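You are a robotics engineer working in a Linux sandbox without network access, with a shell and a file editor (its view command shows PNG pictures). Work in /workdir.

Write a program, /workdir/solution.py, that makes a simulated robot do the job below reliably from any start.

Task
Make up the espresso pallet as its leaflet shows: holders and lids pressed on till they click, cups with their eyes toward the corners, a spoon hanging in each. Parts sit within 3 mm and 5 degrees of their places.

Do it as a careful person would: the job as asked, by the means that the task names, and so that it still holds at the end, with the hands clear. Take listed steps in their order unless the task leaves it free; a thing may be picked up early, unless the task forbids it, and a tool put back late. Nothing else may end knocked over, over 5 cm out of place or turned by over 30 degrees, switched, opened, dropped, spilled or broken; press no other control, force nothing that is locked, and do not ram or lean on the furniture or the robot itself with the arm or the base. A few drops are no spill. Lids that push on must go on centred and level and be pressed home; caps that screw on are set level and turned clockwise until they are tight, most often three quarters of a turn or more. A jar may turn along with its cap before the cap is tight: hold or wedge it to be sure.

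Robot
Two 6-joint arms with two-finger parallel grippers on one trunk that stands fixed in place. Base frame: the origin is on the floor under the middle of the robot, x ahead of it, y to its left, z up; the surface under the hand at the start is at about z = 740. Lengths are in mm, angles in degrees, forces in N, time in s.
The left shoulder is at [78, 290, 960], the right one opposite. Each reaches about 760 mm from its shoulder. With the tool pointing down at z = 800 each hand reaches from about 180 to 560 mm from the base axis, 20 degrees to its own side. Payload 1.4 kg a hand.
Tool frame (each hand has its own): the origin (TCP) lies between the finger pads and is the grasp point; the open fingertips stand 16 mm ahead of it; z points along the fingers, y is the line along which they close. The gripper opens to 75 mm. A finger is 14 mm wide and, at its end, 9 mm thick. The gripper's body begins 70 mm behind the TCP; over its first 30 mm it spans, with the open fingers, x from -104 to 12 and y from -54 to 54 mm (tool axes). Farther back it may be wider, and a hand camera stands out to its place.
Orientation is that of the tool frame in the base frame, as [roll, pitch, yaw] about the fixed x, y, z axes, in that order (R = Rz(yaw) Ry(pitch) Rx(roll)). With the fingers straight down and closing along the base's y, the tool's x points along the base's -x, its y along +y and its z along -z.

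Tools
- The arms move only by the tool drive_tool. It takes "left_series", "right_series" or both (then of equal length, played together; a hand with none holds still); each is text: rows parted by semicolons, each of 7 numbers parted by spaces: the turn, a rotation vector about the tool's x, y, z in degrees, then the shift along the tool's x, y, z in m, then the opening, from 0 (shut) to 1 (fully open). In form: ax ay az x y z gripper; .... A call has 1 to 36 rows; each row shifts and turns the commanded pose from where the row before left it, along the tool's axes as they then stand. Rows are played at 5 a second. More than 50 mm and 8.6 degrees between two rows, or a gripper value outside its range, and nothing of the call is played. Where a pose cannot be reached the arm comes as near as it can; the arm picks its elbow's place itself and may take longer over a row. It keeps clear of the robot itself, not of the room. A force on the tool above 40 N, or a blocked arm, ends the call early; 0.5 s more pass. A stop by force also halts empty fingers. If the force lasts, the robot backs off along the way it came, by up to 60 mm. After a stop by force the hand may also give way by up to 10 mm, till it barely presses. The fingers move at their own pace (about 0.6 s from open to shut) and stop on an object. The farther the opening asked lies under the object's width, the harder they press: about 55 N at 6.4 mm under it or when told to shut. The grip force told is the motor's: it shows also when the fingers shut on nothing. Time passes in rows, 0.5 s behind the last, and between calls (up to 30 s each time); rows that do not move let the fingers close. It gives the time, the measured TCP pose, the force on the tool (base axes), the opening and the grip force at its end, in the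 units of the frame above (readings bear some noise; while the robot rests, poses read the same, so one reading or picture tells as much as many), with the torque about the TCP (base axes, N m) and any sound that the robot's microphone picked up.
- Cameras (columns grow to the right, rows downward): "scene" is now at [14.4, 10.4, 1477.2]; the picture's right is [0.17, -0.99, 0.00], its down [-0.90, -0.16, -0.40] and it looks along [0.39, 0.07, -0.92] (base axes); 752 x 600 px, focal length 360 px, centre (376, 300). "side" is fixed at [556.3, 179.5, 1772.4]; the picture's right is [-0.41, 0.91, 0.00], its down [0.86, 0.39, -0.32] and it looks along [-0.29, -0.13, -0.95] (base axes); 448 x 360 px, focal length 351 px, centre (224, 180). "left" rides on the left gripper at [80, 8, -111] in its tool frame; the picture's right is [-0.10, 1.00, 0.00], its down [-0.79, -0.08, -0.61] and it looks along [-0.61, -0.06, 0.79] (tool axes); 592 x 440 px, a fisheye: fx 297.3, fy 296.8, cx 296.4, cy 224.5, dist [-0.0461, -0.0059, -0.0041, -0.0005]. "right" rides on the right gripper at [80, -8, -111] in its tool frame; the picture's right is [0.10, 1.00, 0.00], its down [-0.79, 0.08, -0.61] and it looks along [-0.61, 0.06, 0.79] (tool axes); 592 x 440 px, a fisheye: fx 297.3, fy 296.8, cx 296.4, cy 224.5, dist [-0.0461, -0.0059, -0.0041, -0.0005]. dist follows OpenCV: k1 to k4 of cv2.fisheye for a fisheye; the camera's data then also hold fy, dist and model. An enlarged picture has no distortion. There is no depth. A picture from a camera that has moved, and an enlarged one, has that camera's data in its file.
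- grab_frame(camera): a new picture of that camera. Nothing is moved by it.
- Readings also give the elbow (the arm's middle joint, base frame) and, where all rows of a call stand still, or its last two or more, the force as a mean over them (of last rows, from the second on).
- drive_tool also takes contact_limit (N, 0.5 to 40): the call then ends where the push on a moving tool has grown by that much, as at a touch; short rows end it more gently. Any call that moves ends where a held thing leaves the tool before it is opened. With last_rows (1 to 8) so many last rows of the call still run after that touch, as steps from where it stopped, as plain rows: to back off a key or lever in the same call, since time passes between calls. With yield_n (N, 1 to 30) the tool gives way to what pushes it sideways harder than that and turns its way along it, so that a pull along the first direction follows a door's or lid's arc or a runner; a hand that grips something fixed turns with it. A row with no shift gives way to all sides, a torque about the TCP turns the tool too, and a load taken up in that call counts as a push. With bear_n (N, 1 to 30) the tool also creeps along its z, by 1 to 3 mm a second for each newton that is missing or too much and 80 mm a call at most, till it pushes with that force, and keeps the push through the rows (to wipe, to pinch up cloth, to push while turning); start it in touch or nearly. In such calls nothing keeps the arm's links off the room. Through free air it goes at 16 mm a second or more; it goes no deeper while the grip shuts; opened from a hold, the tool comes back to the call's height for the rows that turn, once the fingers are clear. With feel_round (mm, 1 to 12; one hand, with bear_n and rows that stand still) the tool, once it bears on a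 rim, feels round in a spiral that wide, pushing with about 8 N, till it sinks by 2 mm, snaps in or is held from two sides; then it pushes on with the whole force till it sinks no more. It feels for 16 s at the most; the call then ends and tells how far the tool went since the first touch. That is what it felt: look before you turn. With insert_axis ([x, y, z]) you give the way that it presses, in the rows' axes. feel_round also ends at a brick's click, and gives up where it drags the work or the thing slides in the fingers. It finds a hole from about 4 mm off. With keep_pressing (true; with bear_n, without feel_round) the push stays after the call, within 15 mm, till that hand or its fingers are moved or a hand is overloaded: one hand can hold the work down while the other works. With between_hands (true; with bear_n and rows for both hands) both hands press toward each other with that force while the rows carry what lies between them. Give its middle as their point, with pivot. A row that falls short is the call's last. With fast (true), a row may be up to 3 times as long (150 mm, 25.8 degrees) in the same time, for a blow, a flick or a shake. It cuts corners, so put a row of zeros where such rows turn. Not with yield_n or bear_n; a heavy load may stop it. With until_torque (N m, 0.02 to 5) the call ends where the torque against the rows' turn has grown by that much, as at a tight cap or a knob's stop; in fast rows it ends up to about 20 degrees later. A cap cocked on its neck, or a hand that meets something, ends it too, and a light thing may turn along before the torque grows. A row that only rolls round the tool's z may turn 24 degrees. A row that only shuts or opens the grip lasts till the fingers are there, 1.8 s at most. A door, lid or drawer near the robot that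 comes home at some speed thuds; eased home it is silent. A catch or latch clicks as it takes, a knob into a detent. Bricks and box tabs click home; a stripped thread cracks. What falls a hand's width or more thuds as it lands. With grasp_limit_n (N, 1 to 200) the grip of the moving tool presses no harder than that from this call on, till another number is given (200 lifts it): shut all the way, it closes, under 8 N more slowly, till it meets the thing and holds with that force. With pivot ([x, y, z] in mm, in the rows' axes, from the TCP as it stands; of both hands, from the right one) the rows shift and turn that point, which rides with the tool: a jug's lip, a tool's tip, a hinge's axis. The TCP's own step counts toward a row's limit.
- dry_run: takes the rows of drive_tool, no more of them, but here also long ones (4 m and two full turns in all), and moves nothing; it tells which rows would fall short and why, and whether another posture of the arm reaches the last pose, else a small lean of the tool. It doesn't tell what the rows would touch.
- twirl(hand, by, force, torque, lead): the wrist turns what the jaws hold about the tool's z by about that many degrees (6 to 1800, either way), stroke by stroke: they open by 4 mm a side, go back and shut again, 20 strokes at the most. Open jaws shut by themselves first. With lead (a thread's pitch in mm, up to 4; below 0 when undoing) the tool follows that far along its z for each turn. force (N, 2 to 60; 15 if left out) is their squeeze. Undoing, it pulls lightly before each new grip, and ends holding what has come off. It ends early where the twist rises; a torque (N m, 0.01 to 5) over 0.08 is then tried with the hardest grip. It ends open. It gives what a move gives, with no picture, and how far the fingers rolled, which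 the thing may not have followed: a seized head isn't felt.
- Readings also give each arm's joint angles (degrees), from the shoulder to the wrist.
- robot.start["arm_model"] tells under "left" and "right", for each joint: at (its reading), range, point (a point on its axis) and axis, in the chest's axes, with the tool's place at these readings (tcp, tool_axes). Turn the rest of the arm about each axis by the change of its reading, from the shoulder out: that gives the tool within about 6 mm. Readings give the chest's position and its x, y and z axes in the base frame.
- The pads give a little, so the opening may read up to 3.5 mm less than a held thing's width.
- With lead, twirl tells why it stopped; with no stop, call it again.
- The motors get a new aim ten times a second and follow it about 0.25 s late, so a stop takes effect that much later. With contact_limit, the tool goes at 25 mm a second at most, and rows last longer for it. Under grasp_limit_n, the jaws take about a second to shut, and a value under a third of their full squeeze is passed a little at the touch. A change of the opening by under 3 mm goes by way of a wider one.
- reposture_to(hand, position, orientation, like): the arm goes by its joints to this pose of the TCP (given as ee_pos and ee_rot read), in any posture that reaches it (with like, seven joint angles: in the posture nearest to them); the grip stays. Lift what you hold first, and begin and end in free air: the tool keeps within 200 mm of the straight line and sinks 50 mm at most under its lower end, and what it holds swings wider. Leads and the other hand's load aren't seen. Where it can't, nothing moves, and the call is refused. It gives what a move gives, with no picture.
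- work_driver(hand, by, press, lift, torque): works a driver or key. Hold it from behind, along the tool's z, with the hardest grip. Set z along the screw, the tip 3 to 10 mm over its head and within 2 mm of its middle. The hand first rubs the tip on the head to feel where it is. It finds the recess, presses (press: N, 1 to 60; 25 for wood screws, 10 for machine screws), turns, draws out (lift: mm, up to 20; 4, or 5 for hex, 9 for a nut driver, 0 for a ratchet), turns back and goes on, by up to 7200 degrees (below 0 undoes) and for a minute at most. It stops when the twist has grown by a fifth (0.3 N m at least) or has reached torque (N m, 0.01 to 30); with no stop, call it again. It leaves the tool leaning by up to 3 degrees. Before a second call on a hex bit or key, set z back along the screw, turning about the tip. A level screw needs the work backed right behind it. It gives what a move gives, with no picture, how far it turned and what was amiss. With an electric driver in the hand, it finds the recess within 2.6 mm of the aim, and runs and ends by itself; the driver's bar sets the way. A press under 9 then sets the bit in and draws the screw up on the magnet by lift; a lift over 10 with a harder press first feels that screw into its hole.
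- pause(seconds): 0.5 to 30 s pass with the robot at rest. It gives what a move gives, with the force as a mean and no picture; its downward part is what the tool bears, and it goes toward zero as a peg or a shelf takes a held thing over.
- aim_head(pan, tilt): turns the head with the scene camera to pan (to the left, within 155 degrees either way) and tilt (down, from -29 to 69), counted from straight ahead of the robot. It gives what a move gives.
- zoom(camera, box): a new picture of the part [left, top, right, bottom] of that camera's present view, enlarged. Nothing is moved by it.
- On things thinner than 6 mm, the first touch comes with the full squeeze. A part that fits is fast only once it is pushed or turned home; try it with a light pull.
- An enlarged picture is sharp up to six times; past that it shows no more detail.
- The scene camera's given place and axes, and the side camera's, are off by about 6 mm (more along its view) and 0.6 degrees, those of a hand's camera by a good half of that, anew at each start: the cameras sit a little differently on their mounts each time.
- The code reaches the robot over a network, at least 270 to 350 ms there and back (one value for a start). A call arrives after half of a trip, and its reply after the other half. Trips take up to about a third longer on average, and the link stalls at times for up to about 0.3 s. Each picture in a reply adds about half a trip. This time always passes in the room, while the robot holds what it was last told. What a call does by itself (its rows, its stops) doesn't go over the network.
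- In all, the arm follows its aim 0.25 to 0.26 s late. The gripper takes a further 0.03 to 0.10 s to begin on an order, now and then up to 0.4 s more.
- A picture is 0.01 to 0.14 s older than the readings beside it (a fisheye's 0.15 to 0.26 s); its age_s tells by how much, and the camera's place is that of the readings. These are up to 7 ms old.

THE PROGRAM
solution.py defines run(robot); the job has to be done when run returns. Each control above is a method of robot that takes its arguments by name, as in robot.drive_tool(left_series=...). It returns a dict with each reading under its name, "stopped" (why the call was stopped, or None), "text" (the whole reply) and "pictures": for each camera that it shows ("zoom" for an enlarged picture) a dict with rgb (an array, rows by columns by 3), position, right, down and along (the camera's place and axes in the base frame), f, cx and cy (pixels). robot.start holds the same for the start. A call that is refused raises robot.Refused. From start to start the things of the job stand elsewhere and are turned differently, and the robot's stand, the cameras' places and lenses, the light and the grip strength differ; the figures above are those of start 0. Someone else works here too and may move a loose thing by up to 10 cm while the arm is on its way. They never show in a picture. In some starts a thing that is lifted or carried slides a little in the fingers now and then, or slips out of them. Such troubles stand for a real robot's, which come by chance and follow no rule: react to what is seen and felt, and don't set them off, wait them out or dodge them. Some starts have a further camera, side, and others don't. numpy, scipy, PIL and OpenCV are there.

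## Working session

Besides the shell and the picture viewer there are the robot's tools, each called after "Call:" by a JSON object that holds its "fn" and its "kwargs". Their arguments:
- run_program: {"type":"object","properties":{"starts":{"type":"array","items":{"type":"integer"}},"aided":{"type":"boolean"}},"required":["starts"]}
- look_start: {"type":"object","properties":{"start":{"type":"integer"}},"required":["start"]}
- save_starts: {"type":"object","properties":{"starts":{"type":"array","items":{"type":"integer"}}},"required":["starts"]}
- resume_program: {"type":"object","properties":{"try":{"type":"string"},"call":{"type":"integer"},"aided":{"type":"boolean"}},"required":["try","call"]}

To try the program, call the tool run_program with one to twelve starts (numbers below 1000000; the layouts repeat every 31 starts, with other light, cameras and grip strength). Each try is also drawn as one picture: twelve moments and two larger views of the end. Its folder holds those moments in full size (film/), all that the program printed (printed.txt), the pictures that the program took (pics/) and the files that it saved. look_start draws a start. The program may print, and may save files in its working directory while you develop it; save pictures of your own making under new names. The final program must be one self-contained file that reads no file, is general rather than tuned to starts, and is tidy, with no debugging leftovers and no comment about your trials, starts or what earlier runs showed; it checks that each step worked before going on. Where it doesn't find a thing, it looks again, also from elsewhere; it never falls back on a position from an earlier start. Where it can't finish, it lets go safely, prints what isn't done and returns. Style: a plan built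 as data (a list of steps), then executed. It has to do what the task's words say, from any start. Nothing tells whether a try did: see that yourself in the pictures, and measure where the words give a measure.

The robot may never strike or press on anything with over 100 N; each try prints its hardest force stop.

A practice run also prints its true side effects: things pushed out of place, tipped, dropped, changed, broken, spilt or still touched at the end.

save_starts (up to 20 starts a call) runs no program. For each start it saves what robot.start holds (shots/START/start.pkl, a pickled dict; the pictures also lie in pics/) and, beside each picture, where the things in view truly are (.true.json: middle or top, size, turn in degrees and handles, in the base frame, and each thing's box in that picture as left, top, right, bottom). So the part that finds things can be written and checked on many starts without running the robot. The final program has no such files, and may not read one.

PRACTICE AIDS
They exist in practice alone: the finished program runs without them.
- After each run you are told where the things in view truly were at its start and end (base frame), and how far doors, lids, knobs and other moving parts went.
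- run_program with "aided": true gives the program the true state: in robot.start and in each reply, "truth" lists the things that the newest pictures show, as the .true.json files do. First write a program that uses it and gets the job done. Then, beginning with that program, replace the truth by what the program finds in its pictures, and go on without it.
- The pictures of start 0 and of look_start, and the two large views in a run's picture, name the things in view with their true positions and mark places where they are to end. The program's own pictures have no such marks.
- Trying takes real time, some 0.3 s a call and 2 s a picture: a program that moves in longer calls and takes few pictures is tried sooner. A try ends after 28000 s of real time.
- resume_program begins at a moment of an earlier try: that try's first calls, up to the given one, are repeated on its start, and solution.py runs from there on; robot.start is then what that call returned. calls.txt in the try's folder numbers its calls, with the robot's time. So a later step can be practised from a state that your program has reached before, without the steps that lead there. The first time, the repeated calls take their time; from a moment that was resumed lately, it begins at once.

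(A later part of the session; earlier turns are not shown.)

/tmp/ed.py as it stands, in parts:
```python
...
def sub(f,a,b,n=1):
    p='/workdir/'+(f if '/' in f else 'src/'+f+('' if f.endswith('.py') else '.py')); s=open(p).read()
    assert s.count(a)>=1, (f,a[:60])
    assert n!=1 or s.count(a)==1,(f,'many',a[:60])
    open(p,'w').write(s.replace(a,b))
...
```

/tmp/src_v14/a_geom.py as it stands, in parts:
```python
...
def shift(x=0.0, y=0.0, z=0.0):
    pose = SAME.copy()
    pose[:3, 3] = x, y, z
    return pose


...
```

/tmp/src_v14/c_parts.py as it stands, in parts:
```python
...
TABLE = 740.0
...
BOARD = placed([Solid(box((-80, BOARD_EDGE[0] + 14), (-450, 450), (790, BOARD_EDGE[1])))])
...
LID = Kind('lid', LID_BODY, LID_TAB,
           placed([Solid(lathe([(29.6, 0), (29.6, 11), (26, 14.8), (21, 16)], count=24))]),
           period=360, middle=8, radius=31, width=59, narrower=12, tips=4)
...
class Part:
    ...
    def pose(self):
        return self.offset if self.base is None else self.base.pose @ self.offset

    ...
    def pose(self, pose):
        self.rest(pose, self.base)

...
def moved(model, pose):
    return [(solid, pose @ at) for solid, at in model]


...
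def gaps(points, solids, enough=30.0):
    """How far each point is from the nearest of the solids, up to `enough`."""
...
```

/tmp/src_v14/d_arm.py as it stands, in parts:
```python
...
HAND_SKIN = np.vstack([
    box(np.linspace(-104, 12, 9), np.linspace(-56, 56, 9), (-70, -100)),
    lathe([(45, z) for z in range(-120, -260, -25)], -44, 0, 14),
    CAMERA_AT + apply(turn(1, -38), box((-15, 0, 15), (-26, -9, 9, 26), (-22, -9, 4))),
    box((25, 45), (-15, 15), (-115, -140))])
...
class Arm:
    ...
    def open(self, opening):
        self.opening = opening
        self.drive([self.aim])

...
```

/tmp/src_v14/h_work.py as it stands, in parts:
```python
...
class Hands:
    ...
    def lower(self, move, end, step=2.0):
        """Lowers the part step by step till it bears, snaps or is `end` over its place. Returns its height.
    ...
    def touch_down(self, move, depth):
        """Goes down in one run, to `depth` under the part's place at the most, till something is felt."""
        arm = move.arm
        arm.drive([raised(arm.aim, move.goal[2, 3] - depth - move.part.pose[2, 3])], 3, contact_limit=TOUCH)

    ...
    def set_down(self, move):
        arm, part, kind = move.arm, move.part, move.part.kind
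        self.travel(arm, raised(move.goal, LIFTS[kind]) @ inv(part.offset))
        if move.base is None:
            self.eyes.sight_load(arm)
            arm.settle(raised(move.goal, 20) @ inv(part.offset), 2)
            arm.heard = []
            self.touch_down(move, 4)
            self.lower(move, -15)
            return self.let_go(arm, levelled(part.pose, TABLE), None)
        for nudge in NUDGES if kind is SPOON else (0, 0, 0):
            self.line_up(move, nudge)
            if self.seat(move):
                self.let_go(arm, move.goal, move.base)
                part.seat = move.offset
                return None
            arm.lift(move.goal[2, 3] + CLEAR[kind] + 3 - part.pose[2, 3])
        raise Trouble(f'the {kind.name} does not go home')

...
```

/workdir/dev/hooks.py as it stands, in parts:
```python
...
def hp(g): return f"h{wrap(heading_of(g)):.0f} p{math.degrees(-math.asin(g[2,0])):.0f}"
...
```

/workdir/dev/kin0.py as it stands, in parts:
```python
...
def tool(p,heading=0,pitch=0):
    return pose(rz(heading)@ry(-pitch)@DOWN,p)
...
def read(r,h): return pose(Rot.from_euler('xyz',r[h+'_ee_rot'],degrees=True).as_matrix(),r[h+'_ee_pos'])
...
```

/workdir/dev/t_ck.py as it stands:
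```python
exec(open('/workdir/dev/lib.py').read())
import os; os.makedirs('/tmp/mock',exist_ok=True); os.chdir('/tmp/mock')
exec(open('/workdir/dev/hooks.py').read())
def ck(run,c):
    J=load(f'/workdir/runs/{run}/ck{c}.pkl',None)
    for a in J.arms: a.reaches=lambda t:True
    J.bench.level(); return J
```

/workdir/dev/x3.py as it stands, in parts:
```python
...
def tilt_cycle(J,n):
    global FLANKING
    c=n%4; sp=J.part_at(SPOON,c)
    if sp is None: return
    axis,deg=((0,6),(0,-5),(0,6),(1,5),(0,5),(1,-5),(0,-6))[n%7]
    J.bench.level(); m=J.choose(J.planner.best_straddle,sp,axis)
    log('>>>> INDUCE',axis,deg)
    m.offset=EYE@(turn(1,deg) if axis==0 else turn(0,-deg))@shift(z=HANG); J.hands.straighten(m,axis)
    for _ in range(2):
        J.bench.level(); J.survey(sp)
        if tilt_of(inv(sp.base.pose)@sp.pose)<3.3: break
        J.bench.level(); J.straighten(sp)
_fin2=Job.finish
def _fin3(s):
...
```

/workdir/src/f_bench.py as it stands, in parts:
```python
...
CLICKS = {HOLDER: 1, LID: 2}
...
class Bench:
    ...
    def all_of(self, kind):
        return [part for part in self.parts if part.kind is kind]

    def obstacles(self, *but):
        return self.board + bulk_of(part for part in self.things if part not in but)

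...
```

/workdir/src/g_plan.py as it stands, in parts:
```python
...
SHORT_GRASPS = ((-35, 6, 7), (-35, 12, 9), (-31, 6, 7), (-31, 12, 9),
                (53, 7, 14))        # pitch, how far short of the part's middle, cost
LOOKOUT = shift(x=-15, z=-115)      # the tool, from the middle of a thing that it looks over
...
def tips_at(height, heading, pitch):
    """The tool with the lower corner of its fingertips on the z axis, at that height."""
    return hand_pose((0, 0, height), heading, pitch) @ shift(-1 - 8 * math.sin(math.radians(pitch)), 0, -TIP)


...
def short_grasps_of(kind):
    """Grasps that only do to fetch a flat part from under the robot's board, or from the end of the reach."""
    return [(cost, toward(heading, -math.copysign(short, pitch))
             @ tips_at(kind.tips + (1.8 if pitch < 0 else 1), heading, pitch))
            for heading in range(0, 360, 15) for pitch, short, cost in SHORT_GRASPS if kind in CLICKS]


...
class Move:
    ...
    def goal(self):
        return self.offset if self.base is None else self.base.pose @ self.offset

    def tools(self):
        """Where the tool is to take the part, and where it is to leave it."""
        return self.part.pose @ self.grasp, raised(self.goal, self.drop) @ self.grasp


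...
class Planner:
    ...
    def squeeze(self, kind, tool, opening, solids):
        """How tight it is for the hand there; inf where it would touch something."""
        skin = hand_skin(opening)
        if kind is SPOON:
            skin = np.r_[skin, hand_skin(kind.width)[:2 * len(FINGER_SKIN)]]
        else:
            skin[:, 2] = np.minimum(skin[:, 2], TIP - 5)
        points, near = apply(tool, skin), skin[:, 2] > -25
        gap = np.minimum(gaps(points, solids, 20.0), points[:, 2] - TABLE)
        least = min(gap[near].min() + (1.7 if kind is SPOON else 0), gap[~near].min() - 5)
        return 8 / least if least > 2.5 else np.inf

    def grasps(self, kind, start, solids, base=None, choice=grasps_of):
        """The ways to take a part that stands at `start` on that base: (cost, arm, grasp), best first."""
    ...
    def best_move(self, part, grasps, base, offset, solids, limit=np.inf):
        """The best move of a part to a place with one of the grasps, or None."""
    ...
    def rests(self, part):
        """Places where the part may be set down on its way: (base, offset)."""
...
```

```bash
cd /workdir; export OMP_NUM_THREADS=1 OPENBLAS_NUM_THREADS=1; sed -n 8,26p dev/hooks.py; cat > /tmp/r3.py <<'E'
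exec(open('/workdir/dev/t_ck.py').read())
print=builtins.print
J=ck('028_start22',48); B=J.bench; Pn=J.planner
B.board = moved(BOARD, shift(*np.mean([arm.errors[6:9] for arm in J.arms], 0)))
HAND_SKIN[:,0]=np.minimum(HAND_SKIN[:,0],62)
for p in (56,58,60,62):
  SHORT_GRASPS=((p,4,14),); short_grasps_of.cache_clear()
  for l in B.all_of(LID):
    so=B.obstacles(l); g=Pn.grasps(LID,l.pose,so,choice=short_grasps_of)
    m=g and next(filter(None,(Pn.best_move(l,g,*r,so) for r in Pn.rests(l))),None) or None
    print(p,l.pose[:2,3],len(g),m and (m.arm.name,hp(m.tools()[0]),m.goal[:2,3],hp(m.tools()[1]),round(m.cost,1)))
E
python3 /tmp/r3.py
```

```text
    def __init__(s,r): s.r=r; s.start=r.start; s.Refused=r.Refused
    def __getattr__(s,n):
        f=getattr(s.r,n)
        def g(**k):
            if LAST.get('t',0)>TMAX or time.process_time()>1400: raise RuntimeError('dev limit')
            r=f(**k); CALL[0]+=1
            if 't' in r: LAST.update(r)
            if 'truth' in r and r.get('pictures'): TRUTH[0]=r['truth']
            odd=[l[:130] for l in r['text'].split('\n') if not re.match(r'(t|left_\w+( \w+)?|right_\w+( \w+)?|chest \w+|head pan, tilt):|\w+ joints allow|stopped in',l)]
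            opts={a:b for a,b in k.items() if 'series' not in a}
            h='left' if 'left_series' in k else 'right'
            if n=='drive_tool' and (odd or opts or r['stopped'] or abs(r[h+'_ft_force'][2])>6):
                log('  drive',opts or '','F',r[h+'_ft_force'],'z',r[h+'_ee_pos'][2],'w',r[h+'_grip_width'],re.sub(r'\(\w+ hand\): ','',(r['stopped'] or '')[11:160]).split('changed by as much')[0],odd or '')
            elif 'heard' in r['text']: log('  heard',n,re.findall('heard.*',r['text']))
            if n=='dry_run': log('  dry',r['text'][:90])
            return r
        return g
FITS=[]
_fit=Picture.fit
56 [462.4 316.9] 4 ('left', 'h-49 p56', array([400., 300.]), 'h-75 p56', np.float64(17.8))
56 [569.7 135.7] 2 ('right', 'h64 p56', array([ 425., -275.]), 'h15 p56', np.float64(18.1))
56 [582.9  29.1] 3 ('left', 'h-47 p56', array([ 425., -275.]), 'h-75 p56', np.float64(17.7))
56 [394.7 -86.4] 6 ('right', 'h2 p56', array([ 475., -100.]), 'h105 p56', np.float64(18.3))
58 [462.4 316.9] 4 ('left', 'h-49 p58', array([400., 300.]), 'h-75 p58', np.float64(18.0))
58 [569.7 135.7] 2 ('right', 'h64 p58', array([ 425., -275.]), 'h15 p58', np.float64(18.6))
58 [582.9  29.1] 2 ('left', 'h-47 p58', array([ 425., -275.]), 'h-75 p58', np.float64(18.5))
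58 [394.7 -86.4] 6 ('right', 'h2 p58', array([ 475., -100.]), 'h105 p58', np.float64(18.8))
60 [462.4 316.9] 4 ('left', 'h-49 p60', array([400., 300.]), 'h-75 p60', np.float64(18.4))
60 [569.7 135.7] 2 ('right', 'h64 p60', array([ 425., -275.]), 'h45 p60', np.float64(17.1))
60 [582.9  29.1] 0 None
60 [394.7 -86.4] 4 ('right', 'h2 p60', array([ 475., -100.]), 'h105 p60', np.float64(19.8))
62 [462.4 316.9] 3 ('left', 'h-49 p62', array([400., 300.]), 'h-75 p62', np.float64(19.3))
62 [569.7 135.7] 2 ('right', 'h64 p62', array([ 425., -275.]), 'h45 p62', np.float64(17.5))
62 [582.9  29.1] 0 None
62 [394.7 -86.4] 4 ('right', 'h2 p62', array([ 475., -100.]), 'h105 p62', np.float64(21.4))
```

Call:
{"fn": "run_program", "kwargs": {"starts": [22,53], "aided": true}}

```text
start 22: the program ran to its end; ended at 240 s after 87 calls; force stops 0; side effects: none; picture: runs/031_start22/film.png
truly, at the start (base frame, mm): pallet plate middle [369.0, 59.0, 756.0], turned -87.0 degrees; espresso cup middle [278.0, 213.0, 779.0], turned -167.0 degrees; mocha spoon middle [580.0, -61.0, 789.0], turned -178.0 degrees; espresso cup middle [283.0, 311.0, 779.0], turned -128.0 degrees; mocha spoon middle [582.0, -99.0, 789.0], turned -178.0 degrees; espresso cup middle [459.0, 220.0, 779.0], turned -158.0 degrees; mocha spoon middle [583.0, -137.0, 789.0], turned -178.0 degrees; espresso cup middle [714.0, 305.0, 779.0], turned 12.0 degrees; mocha spoon middle [585.0, -175.0, 789.0], turned -178.0 degrees; cup holder middle [302.0, -103.0, 752.0], turned -63.0 degrees; espresso lid middle [461.0, 315.0, 748.0], turned -155.0 degrees; cup holder middle [406.0, -189.0, 752.0], turned -168.0 degrees; espresso lid middle [569.0, 134.0, 748.0], turned 109.0 degrees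; cup holder middle [503.0, -329.0, 752.0], turned -117.0 degrees; espresso lid middle [394.0, -88.0, 748.0], turned -103.0 degrees; cup holder middle [328.0, -233.0, 752.0], turned 91.0 degrees
truly, at the end (base frame, mm): pallet plate middle [369.0, 59.0, 756.0], turned -87.0 degrees; espresso cup middle [278.0, 213.0, 779.0], turned -167.0 degrees; mocha spoon middle [580.0, -61.0, 789.0], turned -178.0 degrees; espresso cup middle [283.0, 311.0, 779.0], turned -128.0 degrees; mocha spoon middle [582.0, -99.0, 789.0], turned -178.0 degrees; espresso cup middle [390.0, 226.0, 779.0], turned -160.0 degrees; mocha spoon middle [583.0, -137.0, 789.0], turned -178.0 degrees; espresso cup middle [714.0, 305.0, 779.0], turned 12.0 degrees; mocha spoon middle [585.0, -175.0, 789.0], turned -178.0 degrees; cup holder middle [302.0, -103.0, 752.0], turned -63.0 degrees; espresso lid middle [461.0, 315.0, 748.0], turned -155.0 degrees; cup holder middle [406.0, -189.0, 752.0], turned -168.0 degrees; espresso lid middle [569.0, 134.0, 748.0], turned 109.0 degrees; cup holder middle [503.0, -329.0, 752.0], turned -117.0 degrees; espresso lid middle [394.0, -88.0, 748.0], turned -103.0 degrees; cup holder middle [328.0, -233.0, 752.0], turned 91.0 degrees
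[86] Not done: the holder at corner 1 is not in place; the holder at corner 2 is not in place; the holder at corner 3 is not in place; the holder at corner 4 is not in place;

start 53: the program ran to its end; ended at 218 s after 80 calls; force stops 0; side effects: none; picture: runs/031_start53/film.png
truly, at the start (base frame, mm): pallet plate middle [369.0, 59.0, 756.0], turned -87.0 degrees; espresso cup middle [278.0, 213.0, 779.0], turned -167.0 degrees; mocha spoon middle [580.0, -61.0, 789.0], turned -178.0 degrees; espresso cup middle [283.0, 311.0, 779.0], turned -128.0 degrees; mocha spoon middle [582.0, -99.0, 789.0], turned -178.0 degrees; espresso cup middle [459.0, 220.0, 779.0], turned -158.0 degrees; mocha spoon middle [583.0, -137.0, 789.0], turned -178.0 degrees; espresso cup middle [714.0, 305.0, 779.0], turned 12.0 degrees; mocha spoon middle [585.0, -175.0, 789.0], turned -178.0 degrees; cup holder middle [302.0, -103.0, 752.0], turned -63.0 degrees; espresso lid middle [461.0, 315.0, 748.0], turned -155.0 degrees; cup holder middle [406.0, -189.0, 752.0], turned -168.0 degrees; espresso lid middle [569.0, 134.0, 748.0], turned 109.0 degrees; cup holder middle [503.0, -329.0, 752.0], turned -117.0 degrees; espresso lid middle [394.0, -88.0, 748.0], turned -103.0 degrees; cup holder middle [328.0, -233.0, 752.0], turned 91.0 degrees
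truly, at the end (base frame, mm): pallet plate middle [369.0, 59.0, 756.0], turned -87.0 degrees; espresso cup middle [278.0, 213.0, 779.0], turned -167.0 degrees; mocha spoon middle [580.0, -61.0, 789.0], turned -178.0 degrees; espresso cup middle [283.0, 311.0, 779.0], turned -128.0 degrees; mocha spoon middle [582.0, -99.0, 789.0], turned -178.0 degrees; espresso cup middle [459.0, 220.0, 779.0], turned -158.0 degrees; mocha spoon middle [583.0, -137.0, 789.0], turned -178.0 degrees; espresso cup middle [714.0, 305.0, 779.0], turned 12.0 degrees; mocha spoon middle [585.0, -175.0, 789.0], turned -178.0 degrees; cup holder middle [302.0, -103.0, 752.0], turned -63.0 degrees; espresso lid middle [461.0, 315.0, 748.0], turned -155.0 degrees; cup holder middle [406.0, -189.0, 752.0], turned -168.0 degrees; espresso lid middle [569.0, 134.0, 748.0], turned 109.0 degrees; cup holder middle [503.0, -329.0, 752.0], turned -117.0 degrees; espresso lid middle [394.0, -88.0, 748.0], turned -103.0 degrees; cup holder middle [328.0, -233.0, 752.0], turned 91.0 degrees
[79] Not done: the holder at corner 1 is not in place; the holder at corner 2 is not in place; the holder at corner 3 is not in place; the holder at corner 4 is not in place;
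```

```bash
cd /workdir; for s in 22 53; do echo == $s; sed -n '/calibrate 6/,$p' runs/031_start$s/log.txt | grep -v dry | cut -c1-330 | tail -42; done; ls runs/031_start22/pics | grep png | tail -22 | tr '\n' ' '
```

```text
== 22
[35] calibrate 6 e [-0.3 -0. -0.5 -1.5 0.4 1.7 -8.7 0.1 1.4 0.1 -0.1 -0.3] m [-0.1 2.6 -2.5] 
[48] calibrate 6 e [-0.7 -0.2 -0. -3.5 -1.8 1.3 -15.1 -0.3 1.5 0.2 0.1 -0.1] m [0.5 -1.4 3. ] 
[48] choose ==== left lid [582.9 29.1] h-75 p56 -> [425. -275. 740.] H-75 base None drop 0 cost 17.7 t148.2 cpu50 
[51] refit lid True [584.1 28.5 742.2] y28.5 t0.6 d[1.2 -0.6 2.2 0.8] 1.00/103 1.00/72 1.00/175
[53] refit lid True [586.5 28.6 742.3] y28.5 t1.4 d[2.4 0.1 0.1 -0. ] 1.00/77 1.00/64 1.00/141
[56] refit lid True [586. 27.7 741.3] y28.5 t1.4 d[-0.5 -0.9 -1. 0. ] 0.99/74 0.49/31 0.77/105
[59]  drive {'grasp_limit_n': 200.0} F [1.3, -0.4, 0.6] z 753.9 w 57.1  
[61] sight_load lid True w57.1 t1.9 d[-1.9 -0.2 0.3 0.1 -0.7 -0.2] 0.58/37 0.36/22 0.38/24 0.66/82
[63] sight_load lid True w57.1 t0.1 d[-0.1 0. -0.1 -0. -0.2 0. ] 0.58/37 0.49/30 0.21/13 0.70/87
[65]  drive {'contact_limit': 7.0} F [-7.6, 10.4, 2.7] z 769.7 w 57.1 row 2 the force on the tool  
[67] lower [1.2 -4.6 24.1 -0.4 -0.1 -0.1] 
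[69] >>>> moved 56 from [582.9 29.1] to [426.2 -279.6]
[69] choose ==== right lid [569.7 135.7] h-45 p60 -> [550. 150. 740.] H75 base None drop 0 cost 17.2 t196.7 cpu54 
[73] refit lid True [571.4 137.9 742.6] y109.4 t1.1 d[1.7 2.1 2.6 0.5] 1.00/90 0.99/66 0.99/157
[75] refit lid True [571.6 138.8 742.2] y109.4 t1.6 d[0.1 0.9 -0.4 0. ] 1.00/76 0.65/37 0.89/114
[77] refit lid True [571.6 138.6 741. ] y109.4 t2.2 d[0. -0.2 -1.3 -0. ] 0.77/58 0.55/30 0.69/87
[78]  drive  F [-2.3, -3.1, 21.9] z 755.9 w 75.1  
[79]  drive  F [-9.6, -6.5, 28.4] z 755.0 w 75.1  
[79] settle n2 miss [1.3 -0.6 9.4 0.5 1.4 -1.3] 
[80]  drive {'grasp_limit_n': 200.0} F [-8.8, -6.7, 28.2] z 754.6 w 0.0  
[80] >>>> trouble 60 the fingers missed the lid
[83]  drive  F [-3.9, -4.1, 27.0] z 754.8 w 10.0  
[84] >>>> JOB DONE [] 311 [('plate', -87.0, 0), ('o cup', -167.0, 0), ('spoon', -178.0, 0), ('o cup', -128.0, 0), ('spoon', -178.0, 0), ('o cup', -160.0, 0), ('spoon', -178.0, 0), ('o cup', 12.0, 0), ('spoon', -178.0, 0), ('older', -63.0, 0), ('o lid', -155.0, 0), ('older', -168.0, 0), ('o lid', 109.0, 0), ('older', -117.0, 0), 
[86] !! Not done: the holder at corner 1 is not in place; the holder at corner 2 is not in place; the holder at corner 3 is not in place; the holder at corner 4 is not in place; the cup at corner 1 is not in place; the cup at corner 2 is not in place; the cup at corner 3 is not in place; the cup at corner 4 is not in place; the 
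[87] END t 239.3 cpu 55.26366103
== 53
[36] calibrate 6 e [-0.2 -0.4 -0.1 -1.6 0.5 1.7 -1.4 -5.7 0.2 -0.2 0.2 -0.2] m [2.2 -1.4 -2.9] 
[49] calibrate 6 e [-0.5 -0.9 0.7 -3.6 -1.6 0.9 -5.6 -7.2 1. 0.1 0.1 -0.2] m [0.3 0.4 1.3] 
[49] choose ==== left lid [590.1 23.7] h-90 p58 -> [425. -275. 740.] H-90 base None drop 0 cost 18.8 t143.8 cpu48 
[52] refit lid True [590.5 22.6 743. ] y28.4 t0.8 d[0.4 -1.1 3. -0.2] 1.00/90 1.00/71 1.00/161
[54] refit lid True [591.2 21.9 743.1] y28.4 t1.4 d[0.7 -0.7 0.1 -0. ] 1.00/78 1.00/64 0.99/141
[57] refit lid True [591.2 22.6 743.4] y28.4 t2.0 d[-0.1 0.7 0.3 0. ] 0.87/55 0.50/31 0.70/88
[58]  drive  F [3.8, 0.2, 10.8] z 759.5 w 75.1  
[59]  drive  F [-0.8, -0.3, 12.0] z 759.1 w 75.1  
[59] settle n2 miss [2.4 1.2 3.7 -0.3 0.7 1.1] 
[60]  drive {'grasp_limit_n': 200.0} F [2.8, -0.2, 7.6] z 763.1 w 0.2  
[60] >>>> trouble 58 the fingers missed the lid
[62]  drive  F [-0.1, -0.2, 7.2] z 763.2 w 10.0  
[64] choose ==== right lid [576.7 130.3] h-45 p62 -> [425. -275. 740.] H45 base None drop 0 cost 17.5 t184.0 cpu50 
[66] refit lid True [578.8 134.2 744.5] y109.4 t1.1 d[2.1 3.9 4.5 0.2] 1.00/90 0.99/66 0.99/156
[68] refit lid True [578. 135.6 746.2] y109.4 t1.6 d[-0.8 1.4 1.6 0. ] 1.00/74 0.63/36 0.87/110
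[69]  drive  F [-3.9, -2.0, 7.2] z 761.8 w 74.6  
[70] refit lid True [578. 135.4 745.2] y109.4 t1.9 d[0. -0.2 -1. 0. ] 0.58/43 0.44/25 0.56/70
[71]  drive  F [-7.1, -6.6, 25.1] z 759.1 w 74.6  
[72]  drive  F [-10.8, -10.0, 32.9] z 756.2 w 74.6  
[72] settle n2 miss [3.1 -1.4 8.8 -0.1 1.6 -1.7] 
[73]  drive {'grasp_limit_n': 200.0} F [-6.5, -7.2, 32.9] z 755.8 w 0.0  
[73] >>>> trouble 62 the fingers missed the lid
[76]  drive  F [-5.4, -7.5, 33.0] z 756.4 w 9.9  
[77] >>>> JOB DONE [] 277 [('plate', -87.0, 0), ('o cup', -167.0, 0), ('spoon', -178.0, 0), ('o cup', -128.0, 0), ('spoon', -178.0, 0), ('o cup', -158.0, 0), ('spoon', -178.0, 0), ('o cup', 12.0, 0), ('spoon', -178.0, 0), ('older', -63.0, 0), ('o lid', -155.0, 0), ('older', -168.0, 0), ('o lid', 109.0, 0), ('older', -117.0, 0), 
[79] !! Not done: the holder at corner 1 is not in place; the holder at corner 2 is not in place; the holder at corner 3 is not in place; the holder at corner 4 is not in place; the cup at corner 1 is not in place; the cup at corner 2 is not in place; the cup at corner 3 is not in place; the cup at corner 4 is not in place; the 
[80] END t 217.0 cpu 50.852667547
026_zoom.png 030_left.png 033_left.png 036_left.png 039_left.png 042_left.png 045_left.png 050_right.png 053_right.png 055_right.png 058_right.png 060_right.png 063_right.png 067_zoom.png 070_zoom.png 073_zoom.png 079_zoom.png 081_zoom.png 093_zoom.png 096_zoom.png 098_zoom.png 109_zoom.png 
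```

```bash
cd /workdir; export OMP_NUM_THREADS=1 OPENBLAS_NUM_THREADS=1
python3 - <<'E'
exec(open('/workdir/dev/ed.py').read())
sub('src/g_plan.py','''                (53, 7, 14))        # pitch, how far short of the part's middle, cost''','''                (55, 4, 12), (56, 8, 18))       # pitch, how far short of the part's middle, cost''')
sub('src/g_plan.py','''            for heading in range(0, 360, 15) for pitch, short, cost in SHORT_GRASPS if kind in CLICKS]''','''            for pitch, short, cost in SHORT_GRASPS if kind in CLICKS
            for heading in range(0, 360, 15 if pitch < 0 else 5)]''')
sub('src/g_plan.py','''tips_at(kind.tips + (1.8 if pitch < 0 else 1), heading, pitch))''','''tips_at(kind.tips + (1.8 if pitch < 0 else 1.3), heading, pitch))''')
sub('src/g_plan.py','''        gap = np.minimum(gaps(points, solids, 20.0), points[:, 2] - TABLE)
''','''        gap = np.minimum(gaps(points, solids, 20.0), points[:, 2] - TABLE)
        if tool[2, 0] < -0.81 and points[:, 2].min() > TABLE - 1:       # the camera may just skim the table
            gap = np.minimum(gaps(points, solids, 20.0), 8)
''')
E
python3 dev/build.py dev/hooks.py dev/x4.py; python3 /tmp/r.py 028_start23 195 | head -8; python3 /tmp/r.py 028_start50 187 | head -8; timeout 200 python3 /tmp/mock19.py 19 1 0.0 > /tmp/m19.txt 2>&1; tail -3 /tmp/m19.txt | cut -c1-200; grep 'lid' /tmp/mock/log.txt | grep '====' | cut -c1-150
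```

```text
holder right [ 152.3 -180.1] h11 p-35 short 12 [ 275. -125.  740.] h-60 p-35 41.6 room 42.7 cam 11 0.8
holder right [ 275. -125.] h75 p-0 short 0 [365.  -26.4 767. ] h25 p-0 2.9 room 49.8 cam 53 0.3
lid right [ 531.5 -154.7] h24 p16 short 0 [430.6  29.2 839.5] h-20 p16 4.1 room 52.5 cam 50 0.7
lid right [ 626.7 -112.9] h56 p31 short 0 [486.2 -36.4 839.5] h-5 p31 5.7 room 19.7 cam 44 0.3
lid right [689.7 -42. ] h31 p45 short 0 [365.  -26.4 839.5] h130 p45 12.5 room 11.6 cam 28 0.3
lid left [729.2  61.5] h-21 p56 short 8 [ 325. -175.  740.] h-60 p56 27.3 room 6.7 cam 1 3.4
lid right [ 325. -175.] h-45 p8 short 0 [420.6 -92.  839.5] h130 p8 3.4 room 45.3 cam 52 0.4
[[82.0, -138.0], [82.0, -138.0], [82.0, -138.0], [82.0, -138.0], [94.0, -128.0], [94.0, -128.0], [94.0, -128.0], [94.0, -128.0], [105.0, -119.0], [105.0, -119.0], [105.0, -119.0], [105.0, -119.0]]
holder right [ 179.9 -202.6] h-17 p-31 short 6 [ 275. -125.  740.] h-30 p-31 11.2 room 45.8 cam 16 1.8
holder right [ 275. -125.] h75 p-0 short 0 [356.9 -49.6 767. ] h-36 p-0 2.9 room 54.1 cam 53 0.3
lid right [ 630.6 -112.7] h10 p31 short 0 [468.1  -0.2 839.5] h-21 p31 5.7 room 20.4 cam 44 0.6
lid right [ 528.5 -165. ] h-3 p8 short 0 [437.2 -80.5 839.5] h54 p8 3.7 room 30.3 cam 52 0.5
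lid right [706.3 -57.2] h25 p53 short 0 [475. 150. 740.] h15 p53 10.6 room 16.0 cam 8 1.6
lid left [475. 150.] h30 p8 short 0 [387.8  30.7 839.5] h-96 p8 3.4 room 45.9 cam 52 0.4
lid left [732.6  62.6] h-17 p55 short 4 [475. 150. 740.] h20 p55 19.2 room 13.9 cam 4 3.2
lid left [475. 150.] h-75 p8 short 0 [356.9 -49.6 839.5] h-21 p8 3.6 room 45.4 cam 52 0.2
[334] Seeing to the spoon at corner 2, which is tilted by 6.8 degrees.
[350] Seeing to the cup at corner 2, which is turned by 4.0 degrees.
[370] The pallet is made up.
[136] choose ==== move right lid [535. -159.] h90 p-8 -> [364. -39.8 839.5] H90 base cup drop 0 cost 6.6 t245.3999999999946 cpu23 
[152] choose ==== move right lid [639. -107.] h0 p31 -> [396.2 40. 839.5] H0 base cup drop 0 cost 6.3 t279.3999999999927 cpu27 
[166] choose ==== move right lid [717. -51.] h30 p53 -> [443.8 -72. 839.5] H30 base cup drop 0 cost 17.4 t308.999999999991 cpu29 
[180] choose ==== move left lid [745. 69.] h-20 p56 -> [550. 200. 740.] H10 base None drop 0 cost 26.4 t335.5999999999895 cpu34 
[192] choose ==== move left lid [550. 200.] h-45 p16 -> [476. 7.8 839.5] H-45 base cup drop 0 cost 4.0 t362.99999999998795 cpu34 
[350] choose ==== shove right lid [443.8 -72. ] h135 p16 -> [443.8 -72. 839.5] H68 base None drop 0 cost 2.8 t594.9999999999983 cpu62 
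```

```bash
cd /workdir; export OMP_NUM_THREADS=1 OPENBLAS_NUM_THREADS=1
python3 - <<'E'
exec(open('/workdir/dev/ed.py').read())
sub('src/h_work.py','''            self.touch_down(move, 4)
            self.lower(move, -15)
''','''            for _ in range(2):
                self.touch_down(move, 4)
                if self.lower(move, -15) < 7:
                    break
''')
E
python3 dev/build.py dev/hooks.py dev/x4.py; (timeout 100 python3 dev/t_mock.py 5 2 0.03 > /tmp/m3.txt 2>&1; tail -2 /tmp/m3.txt | cut -c1-200) &
sleep 3; python3 dev/build.py; wc solution.py; awk 'length>120' solution.py | wc -l; python3 -m pyflakes solution.py 2>&1 | head; python3 - <<'E'
import ast,re
s=open('/workdir/solution.py').read(); t=ast.parse(s)
names=set()
for n in ast.walk(t):
    if isinstance(n,(ast.FunctionDef,ast.ClassDef)): names.add(n.name)
    if isinstance(n,ast.Name) and isinstance(n.ctx,ast.Store) and n.id.isupper(): names.add(n.id)
    if isinstance(n,ast.Attribute) and isinstance(n.ctx,ast.Store): names.add(n.attr)
    if isinstance(n,ast.alias): names.add(n.asname or n.name)
print('unused',[n for n in names if len(re.findall(r'\b'+n+r'\b',s))<2])
print(re.findall(r'.*\b(?:truth|open\(\W|pickle|log\(|trial|start \d).*',s))
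E
cat src/e_find.py; wait
```

```text
  2317  13735 112650 solution.py
0
python3.13: No module named pyflakes
unused ['__str__', '__post_init__']
['            level = np.log(self.image + 15)']
# ---------------------------------------------------------------- finding things in pictures

def grid(reach, step):
    ticks = np.arange(-round(reach / step), round(reach / step) + 1) * step
    return box(ticks, ticks, (0,))


def best_shift(picture, model, guesses, reach, hiders=(), axes=np.eye(3), toll=0.02):
    """Of the guesses, each shifted by up to `reach` along two axes, the one that fits best.

    The whole `reach` costs `toll` of the score.
    """
    step = max(1.0, reach / 12)
    offsets = grid(reach, step) @ axes
    gap = max(1.5, 0.8 * step * picture.scale_at(guesses[0][:3, 3]))
    scores = np.array([picture.scan(model, guess, offsets, hiders, gap) for guess in guesses])
    scores -= toll * norm(offsets, axis=1) / reach
    i, j = np.unravel_index(np.argmax(scores), scores.shape)
    return Fit(shift(*offsets[j]) @ guesses[i], scores[i, j])


def turns_of(pose, angles):
    return [pose @ turn(2, angle) for angle in angles]


def leans(ahead, aside=(0,)):
    return [turn(0, a) @ turn(1, b) for a in aside for b in ahead]


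def locate(picture, model, guess, frame, reach, doubt, hiders, variants=(SAME,)):
    """Fits a model that may be `reach` from the guess any way, and turned in `frame` as the variants are."""
    view = unit(frame[:3, 3] - picture.pose[:3, 3])
    depths = [shift(*depth * reach * view) for depth in ((0, -0.5, 0.5) if reach > 10 else (0,))]
    starts = [best_shift(picture, model, [depth @ frame @ variant @ inv(frame) @ guess for depth in depths],
                         reach, hiders, np.vstack([square_to(view), view])) for variant in variants]
    fits = sorted(starts, key=lambda fit: -fit.score)[:6]
    for width in (5, 2.5) if reach > 10 else (2.5 if len(variants) < 20 else 1.5,):
        fits = [picture.fit(model, fit.pose, doubt, hiders, width, fit.pose @ inv(guess) @ frame) for fit in fits]
    return max(fits, key=lambda fit: fit.matched / (fit.matched + 6) * fit.score)


def best_turn(picture, kind, pose, span, hiders=()):
    """The pose, turned by up to `span` to where the marks fit best."""
    gap = max(1.5, 0.8 * picture.scale_at(pose[:3, 3]))
    return max(turns_of(pose, np.arange(-span, span + 1, 3.0)),
               key=lambda p: picture.scan(kind.marks_alone, p, np.zeros((1, 3)), hiders, gap)[0])


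def fit_turn(picture, kind, pose, span, hiders):
    """The pose, turned just as the marks show; None where too little of them is to be seen."""
    near = best_turn(picture, kind, pose, span, hiders)
    fit = picture.fit(kind.marks_alone, near, (0.4, 0.4, 0.01, 0.01, 0.01, 4), hiders, 1.5, near)
    change = yaw_of(inv(pose) @ fit.pose)
    if fit.score < 0.55 or fit.matched < (24 if abs(change) < 5 else 36) or fit.spread[5] > 1.6:
        return None
    return pose @ turn(2, change)


def candidates(picture, model, yaws, spots, step):
    """Those of the spots, `step` apart, where the model may stand; best first."""
    spots = spots[picture.shows(picture.project(spots))]
    tiles = np.unique(spots // 200, axis=0, return_inverse=True)[1].ravel()
    found = []
    for tile in range(tiles.max(initial=-1) + 1):
        here = spots[tiles == tile]
        middle = here.mean(0)
        gap = max(1.5, 0.7 * step * picture.scale_at(middle))
        for yaw in yaws:
            scores = picture.scan(model, standing(*middle, yaw), here - middle, gap=gap, samples=44)
            found += [(scores[i], standing(*here[i], yaw)) for i in np.argsort(-scores)[:120]
                      if scores[i] > 0.3]
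    kept = []
    for _, pose in sorted(found, key=lambda item: -item[0]):
        if len(kept) < 16 and all(apart(pose, other) > 35 for other in kept):
            kept.append(pose)
    return kept


def fit_standing(picture, kind, model, guess, reach, hiders):
    """Fits a part that stands level, up to `reach` from the guess and turned any way."""
    fit = best_shift(picture, model, turns_of(guess, (0,) if kind.marks else (0, -2, 2, -4, 4)), reach, hiders)
    fit = picture.fit(model, fit.pose, (4, 4, 15, 0.01, 0.01, 0.01 if kind.marks else 4), hiders,
                      max(2.5, kind.radius / 25))
    if kind.marks and fit.score > 0.45:
        pose = best_turn(picture, kind, fit.pose, kind.period / 2, hiders)
        fit.pose = picture.fit(kind.whole, pose, (1, 1, 1, 0.01, 0.01, 3), hiders, 1.5).pose
    return fit


class Head:
    """The scene camera."""

    def __init__(self, robot):
        self.robot = robot
        self.lens = Picture(robot.start['pictures']['scene'])
        self.error = np.eye(4)

    def look(self, points=None, size=0.0):
        if points is None:
            data = self.robot.grab_frame(camera='scene')['pictures']['scene']
        else:
            data = self.robot.zoom(camera='scene',
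                                   box=frame_round(self.lens, points, size))['pictures']['zoom']
        picture = Picture(data)
        picture.pose = self.lens.pose = self.error @ picture.pose
        picture.blank(BOARD[0][0])
        return picture


[394] Seeing to the spoon at corner 1, which is tilted by 3.4 degrees.
[405] The pallet is made up.
```

Call:
{"fn": "run_program", "kwargs": {"starts": [24,25,26,27]}}

```text
start 24: the program ran to its end; ended at 1884 s after 1055 calls; force stops 0; side effects: none; picture: runs/032_start24/film.png
truly, at the start (base frame, mm): pallet plate middle [365.0, 110.0, 756.0], turned -90.0 degrees; espresso cup middle [274.0, 259.0, 779.0], turned -48.0 degrees; mocha spoon middle [491.0, -42.0, 789.0], turned 142.0 degrees; espresso cup middle [286.0, 380.0, 779.0], turned 170.0 degrees; mocha spoon middle [468.0, -72.0, 789.0], turned 142.0 degrees; espresso cup middle [390.0, 250.0, 779.0], turned -6.0 degrees; mocha spoon middle [444.0, -102.0, 789.0], turned 142.0 degrees; espresso cup middle [410.0, 327.0, 779.0], turned -168.0 degrees; mocha spoon middle [421.0, -132.0, 789.0], turned 142.0 degrees; cup holder middle [325.0, -32.0, 752.0], turned -51.0 degrees; espresso lid middle [652.0, 376.0, 748.0], turned 156.0 degrees; cup holder middle [299.0, -143.0, 752.0], turned 119.0 degrees; espresso lid middle [504.0, 373.0, 748.0], turned -102.0 degrees; cup holder middle [608.0, -204.0, 752.0], turned 87.0 degrees; espresso lid middle [508.0, 181.0, 748.0], turned 43.0 degrees; cup holder middle [511.0, -229.0, 752.0], turned 117.0 degrees
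truly, at the end (base frame, mm): pallet plate middle [365.0, 110.0, 756.0], turned -90.0 degrees; espresso cup middle [415.0, 159.0, 811.0], turned 45.0 degrees; mocha spoon middle [434.0, 178.0, 823.0], turned -139.0 degrees; espresso cup middle [317.0, 61.0, 811.0], turned -135.0 degrees; mocha spoon middle [297.0, 182.0, 823.0], turned 137.0 degrees; espresso cup middle [415.0, 60.0, 811.0], turned -45.0 degrees; mocha spoon middle [296.0, 40.0, 823.0], turned -135.0 degrees; espresso cup middle [318.0, 160.0, 811.0], turned 133.0 degrees; mocha spoon middle [433.0, 42.0, 823.0], turned 135.0 degrees; cup holder middle [408.0, 153.0, 780.0], turned 3.0 degrees; espresso lid middle [409.0, 153.0, 847.0], turned 45.0 degrees; cup holder middle [322.0, 153.0, 780.0], turned -179.0 degrees; espresso lid middle [323.0, 67.0, 847.0], turned -135.0 degrees; cup holder middle [322.0, 67.0, 780.0], turned 180.0 degrees; espresso lid middle [324.0, 154.0, 847.0], turned 133.0 degrees; cup holder middle [408.0, 67.0, 780.0], turned 90.0 degrees
Seeing to the holder at corner 1, which is not in place.
Seeing to the holder at corner 2, which is not in place.
Seeing to the holder at corner 3, which is not in place.
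Seeing to the holder at corner 4, which is not in place.
Seeing to the cup at corner 4, which is not in place.
Seeing to the cup at corner 3, which is not in place.
Seeing to the cup at corner 2, which is not in place.
Seeing to the cup at corner 1, which is not in place.
Seeing to the lid at corner 4, which is not in place.
Seeing to the lid at corner 3, which is not in place.
Seeing to the lid at corner 2, which is not in place.
Seeing to the lid at corner 1, which is not in place.
Seeing to the spoon at corner 1, which is not in place.
Seeing to the spoon at corner 2, which is not in place.
Seeing to the spoon at corner 2, which is not in place.
Trouble with the spoon at corner 2: the left arm was stopped: stopped in row 4 (left hand): the held thing left the tool; the commanded pose is now the measured one.
Seeing to the spoon at corner 3, which is not in place.
Seeing to the spoon at corner 4, which is not in place.
Seeing to the cup at corner 2, which is turned by 15.3 degrees.
Seeing to the spoon at corner 2, which is tilted by 6.8 degrees.
Seeing to the spoon at corner 3, which is tilted by 9.0 degrees.
Seeing to the spoon at corner 3, which is tilted by 5.7 degrees.
Seeing to the cup at corner 4, which is turned by 6.4 degrees.
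Seeing to the spoon at corner 4, which is tilted by 7.5 degrees.
The pallet is made up.

start 25: the program ran to its end; ended at 1919 s after 1111 calls; force stops 0; side effects: none; picture: runs/032_start25/film.png
truly, at the start (base frame, mm): pallet plate middle [430.0, 87.0, 756.0], turned -90.0 degrees; espresso cup middle [329.0, 243.0, 779.0], turned 64.0 degrees; mocha spoon middle [594.0, -72.0, 789.0], turned 178.0 degrees; espresso cup middle [352.0, 349.0, 779.0], turned 127.0 degrees; mocha spoon middle [593.0, -110.0, 789.0], turned 178.0 degrees; espresso cup middle [461.0, 245.0, 779.0], turned -45.0 degrees; mocha spoon middle [591.0, -148.0, 789.0], turned 178.0 degrees; espresso cup middle [449.0, 355.0, 779.0], turned 55.0 degrees; mocha spoon middle [590.0, -186.0, 789.0], turned 178.0 degrees; cup holder middle [471.0, -216.0, 752.0], turned -107.0 degrees; espresso lid middle [591.0, 364.0, 748.0], turned -43.0 degrees; cup holder middle [334.0, -206.0, 752.0], turned -10.0 degrees; espresso lid middle [585.0, 261.0, 748.0], turned 50.0 degrees; cup holder middle [500.0, -95.0, 752.0], turned -73.0 degrees; espresso lid middle [617.0, 165.0, 748.0], turned 119.0 degrees; cup holder middle [349.0, -103.0, 752.0], turned -153.0 degrees
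truly, at the end (base frame, mm): pallet plate middle [428.0, 87.0, 756.0], turned -90.0 degrees; espresso cup middle [379.0, 38.0, 811.0], turned -133.0 degrees; mocha spoon middle [358.0, 159.0, 823.0], turned 134.0 degrees; espresso cup middle [380.0, 137.0, 811.0], turned 134.0 degrees; mocha spoon middle [358.0, 17.0, 823.0], turned -134.0 degrees; espresso cup middle [479.0, 135.0, 811.0], turned 45.0 degrees; mocha spoon middle [498.0, 154.0, 823.0], turned -131.0 degrees; espresso cup middle [478.0, 38.0, 811.0], turned -45.0 degrees; mocha spoon middle [498.0, 19.0, 823.0], turned 137.0 degrees; cup holder middle [471.0, 44.0, 780.0], turned -91.0 degrees; espresso lid middle [385.0, 44.0, 847.0], turned -133.0 degrees; cup holder middle [385.0, 44.0, 780.0], turned 0.0 degrees; espresso lid middle [386.0, 131.0, 847.0], turned 135.0 degrees; cup holder middle [386.0, 130.0, 780.0], turned 0.0 degrees; espresso lid middle [472.0, 44.0, 847.0], turned -45.0 degrees; cup holder middle [472.0, 130.0, 780.0], turned 89.0 degrees
Seeing to the holder at corner 1, which is not in place.
Seeing to the holder at corner 2, which is not in place.
Seeing to the holder at corner 3, which is not in place.
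Seeing to the holder at corner 4, which is not in place.
Seeing to the cup at corner 4, which is not in place.
Seeing to the cup at corner 3, which is not in place.
Seeing to the cup at corner 2, which is not in place.
Seeing to the cup at corner 1, which is not in place.
Seeing to the lid at corner 4, which is not in place.
Seeing to the lid at corner 3, which is not in place.
Seeing to the lid at corner 2, which is not in place.
Seeing to the lid at corner 2, which is not in place.
Seeing to the lid at corner 1, which is not in place.
Seeing to the lid at corner 1, which is not in place.
Seeing to the spoon at corner 2, which is not in place.
Seeing to the spoon at corner 2, which is not in place.
Seeing to the spoon at corner 3, which is not in place.
Seeing to the spoon at corner 1, which is not in place.
Seeing to the spoon at corner 1, which is not in place.
Seeing to the spoon at corner 4, which is not in place.
Seeing to the spoon at corner 3, which is tilted by 3.9 degrees.
Seeing to the spoon at corner 1, which is turned by 5.7 degrees.
Seeing to the spoon at corner 1, which is turned by 13.2 degrees.
Seeing to the spoon at corner 1, which is turned by 4.9 degrees.
Seeing to the spoon at corner 4, which is tilted by 4.8 degrees.
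The pallet is made up.

start 26: the program ran to its end; ended at 1634 s after 933 calls; force stops 0; side effects: none; picture: runs/032_start26/film.png
truly, at the start (base frame, mm): pallet plate middle [368.0, 151.0, 756.0], turned -88.0 degrees; espresso cup middle [289.0, 298.0, 779.0], turned 17.0 degrees; mocha spoon middle [554.0, 27.0, 789.0], turned -172.0 degrees; espresso cup middle [233.0, 424.0, 779.0], turned 95.0 degrees; mocha spoon middle [559.0, -10.0, 789.0], turned -172.0 degrees; espresso cup middle [389.0, 313.0, 779.0], turned 149.0 degrees; mocha spoon middle [565.0, -48.0, 789.0], turned -172.0 degrees; espresso cup middle [374.0, 415.0, 779.0], turned -97.0 degrees; mocha spoon middle [570.0, -86.0, 789.0], turned -172.0 degrees; cup holder middle [312.0, 16.0, 752.0], turned -83.0 degrees; espresso lid middle [533.0, 395.0, 748.0], turned -149.0 degrees; cup holder middle [347.0, -117.0, 752.0], turned 163.0 degrees; espresso lid middle [661.0, 439.0, 748.0], turned -172.0 degrees; cup holder middle [325.0, -211.0, 752.0], turned -67.0 degrees; espresso lid middle [518.0, 245.0, 748.0], turned -20.0 degrees; cup holder middle [460.0, -155.0, 752.0], turned 56.0 degrees
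truly, at the end (base frame, mm): pallet plate middle [367.0, 150.0, 756.0], turned -88.0 degrees; espresso cup middle [417.0, 104.0, 811.0], turned -43.0 degrees; mocha spoon middle [295.0, 218.0, 823.0], turned 141.0 degrees; espresso cup middle [414.0, 199.0, 811.0], turned 47.0 degrees; mocha spoon middle [298.0, 79.0, 823.0], turned -136.0 degrees; espresso cup middle [319.0, 100.0, 811.0], turned -134.0 degrees; mocha spoon middle [432.0, 219.0, 823.0], turned -137.0 degrees; espresso cup middle [317.0, 198.0, 811.0], turned 137.0 degrees; mocha spoon middle [436.0, 85.0, 823.0], turned 137.0 degrees; cup holder middle [411.0, 109.0, 780.0], turned 2.0 degrees; espresso lid middle [323.0, 192.0, 847.0], turned 136.0 degrees; cup holder middle [409.0, 195.0, 780.0], turned 2.0 degrees; espresso lid middle [411.0, 110.0, 847.0], turned -43.0 degrees; cup holder middle [325.0, 106.0, 780.0], turned 1.0 degrees; espresso lid middle [325.0, 106.0, 847.0], turned -134.0 degrees; cup holder middle [323.0, 192.0, 780.0], turned 91.0 degrees
Seeing to the holder at corner 2, which is not in place.
Seeing to the holder at corner 1, which is not in place.
Seeing to the holder at corner 4, which is not in place.
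Seeing to the holder at corner 3, which is not in place.
Seeing to the cup at corner 3, which is not in place.
Seeing to the cup at corner 4, which is not in place.
Seeing to the cup at corner 1, which is not in place.
Seeing to the cup at corner 2, which is not in place.
Seeing to the lid at corner 3, which is not in place.
Seeing to the lid at corner 4, which is not in place.
Seeing to the lid at corner 4, which has not clicked.
Seeing to the lid at corner 1, which is not in place.
Seeing to the lid at corner 2, which is not in place.
Seeing to the lid at corner 2, which is not in place.
Seeing to the spoon at corner 2, which is not in place.
Seeing to the spoon at corner 2, which is not in place.
Seeing to the spoon at corner 1, which is not in place.
Seeing to the spoon at corner 1, which is not in place.
Seeing to the spoon at corner 3, which is not in place.
Seeing to the spoon at corner 4, which is not in place.
Seeing to the spoon at corner 2, which is tilted by 3.7 degrees.
The pallet is made up.

start 27: the program ran to its end; ended at 2503 s after 1400 calls; force stops 0; side effects: none; picture: runs/032_start27/film.png
truly, at the start (base frame, mm): pallet plate middle [367.0, 72.0, 756.0], turned -87.0 degrees; espresso cup middle [299.0, 247.0, 779.0], turned -156.0 degrees; mocha spoon middle [580.0, -109.0, 789.0], turned 162.0 degrees; espresso cup middle [291.0, 336.0, 779.0], turned -15.0 degrees; mocha spoon middle [568.0, -145.0, 789.0], turned 162.0 degrees; espresso cup middle [444.0, 210.0, 779.0], turned -180.0 degrees; mocha spoon middle [557.0, -182.0, 789.0], turned 162.0 degrees; espresso cup middle [468.0, 316.0, 779.0], turned -61.0 degrees; mocha spoon middle [545.0, -218.0, 789.0], turned 162.0 degrees; cup holder middle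 [307.0, -64.0, 752.0], turned 83.0 degrees; espresso lid middle [576.0, 312.0, 748.0], turned 19.0 degrees; cup holder middle [306.0, -274.0, 752.0], turned 27.0 degrees; espresso lid middle [572.0, 215.0, 748.0], turned 27.0 degrees; cup holder middle [424.0, -93.0, 752.0], turned 147.0 degrees; espresso lid middle [584.0, 115.0, 748.0], turned 150.0 degrees; cup holder middle [449.0, -225.0, 752.0], turned -113.0 degrees
truly, at the end (base frame, mm): pallet plate middle [366.0, 72.0, 756.0], turned -87.0 degrees; espresso cup middle [319.0, 20.0, 811.0], turned -131.0 degrees; mocha spoon middle [293.0, 138.0, 823.0], turned 136.0 degrees; espresso cup middle [416.0, 26.0, 811.0], turned -42.0 degrees; mocha spoon middle [299.0, -3.0, 823.0], turned -133.0 degrees; espresso cup middle [315.0, 118.0, 811.0], turned 138.0 degrees; mocha spoon middle [433.0, 143.0, 823.0], turned -133.0 degrees; espresso cup middle [414.0, 123.0, 811.0], turned 46.0 degrees; mocha spoon middle [439.0, 5.0, 823.0], turned -43.0 degrees; cup holder middle [411.0, 31.0, 780.0], turned 93.0 degrees; espresso lid middle [324.0, 26.0, 847.0], turned -129.0 degrees; cup holder middle [321.0, 113.0, 780.0], turned 3.0 degrees; espresso lid middle [321.0, 112.0, 847.0], turned 138.0 degrees; cup holder middle [407.0, 117.0, 780.0], turned 94.0 degrees; espresso lid middle [408.0, 117.0, 847.0], turned 47.0 degrees; cup holder middle [325.0, 27.0, 780.0], turned -178.0 degrees
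truly, parts that move: blue mailer front wall turns from 90 (shut) to 0 (open) degrees: 0 at the start, 0 to 0 on the way, 0 at the end
Seeing to the holder at corner 2, which is not in place.
Seeing to the holder at corner 1, which is not in place.
Seeing to the holder at corner 4, which is not in place.
Seeing to the holder at corner 3, which is not in place.
Seeing to the cup at corner 3, which is not in place.
Seeing to the cup at corner 4, which is not in place.
Seeing to the cup at corner 1, which is not in place.
Seeing to the cup at corner 2, which is not in place.
Seeing to the lid at corner 3, which is not in place.
Seeing to the lid at corner 4, which is not in place.
Seeing to the lid at corner 1, which is not in place.
Seeing to the lid at corner 2, which is not in place.
Seeing to the lid at corner 2, which is not in place.
Seeing to the spoon at corner 2, which is not in place.
Seeing to the spoon at corner 2, which is not in place.
Trouble with the spoon at corner 2: the hand has no room with the spoon lying so in it.
Seeing to the spoon at corner 2, which is not in place.
Trouble with the spoon at corner 2: the left arm was stopped: out of reach.
Seeing to the spoon at corner 2, which is not in place.
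Seeing to the spoon at corner 1, which is not in place.
Seeing to the spoon at corner 1, which is not in place.
Trouble with the spoon at corner 1: the hand has no room with the spoon lying so in it.
Seeing to the spoon at corner 1, which is not in place.
Seeing to the spoon at corner 1, which is not in place.
Seeing to the spoon at corner 3, which is not in place.
Seeing to the spoon at corner 4, which is not in place.
Seeing to the spoon at corner 2, which is tilted by 7.6 degrees.
Seeing to the spoon at corner 2, which is tilted by 5.6 degrees.
Seeing to the spoon at corner 2, which is tilted by 4.2 degrees.
Seeing to the spoon at corner 3, which is turned by 5.2 degrees.
Seeing to the spoon at corner 3, which is tilted by 4.6 degrees.
Seeing to the spoon at corner 3, which is tilted by 4.4 degrees.
Seeing to the spoon at corner 4, which is turned by 7.2 degrees.
Seeing to the spoon at corner 3, which is tilted by 4.0 degrees.
The pallet is made up.
```

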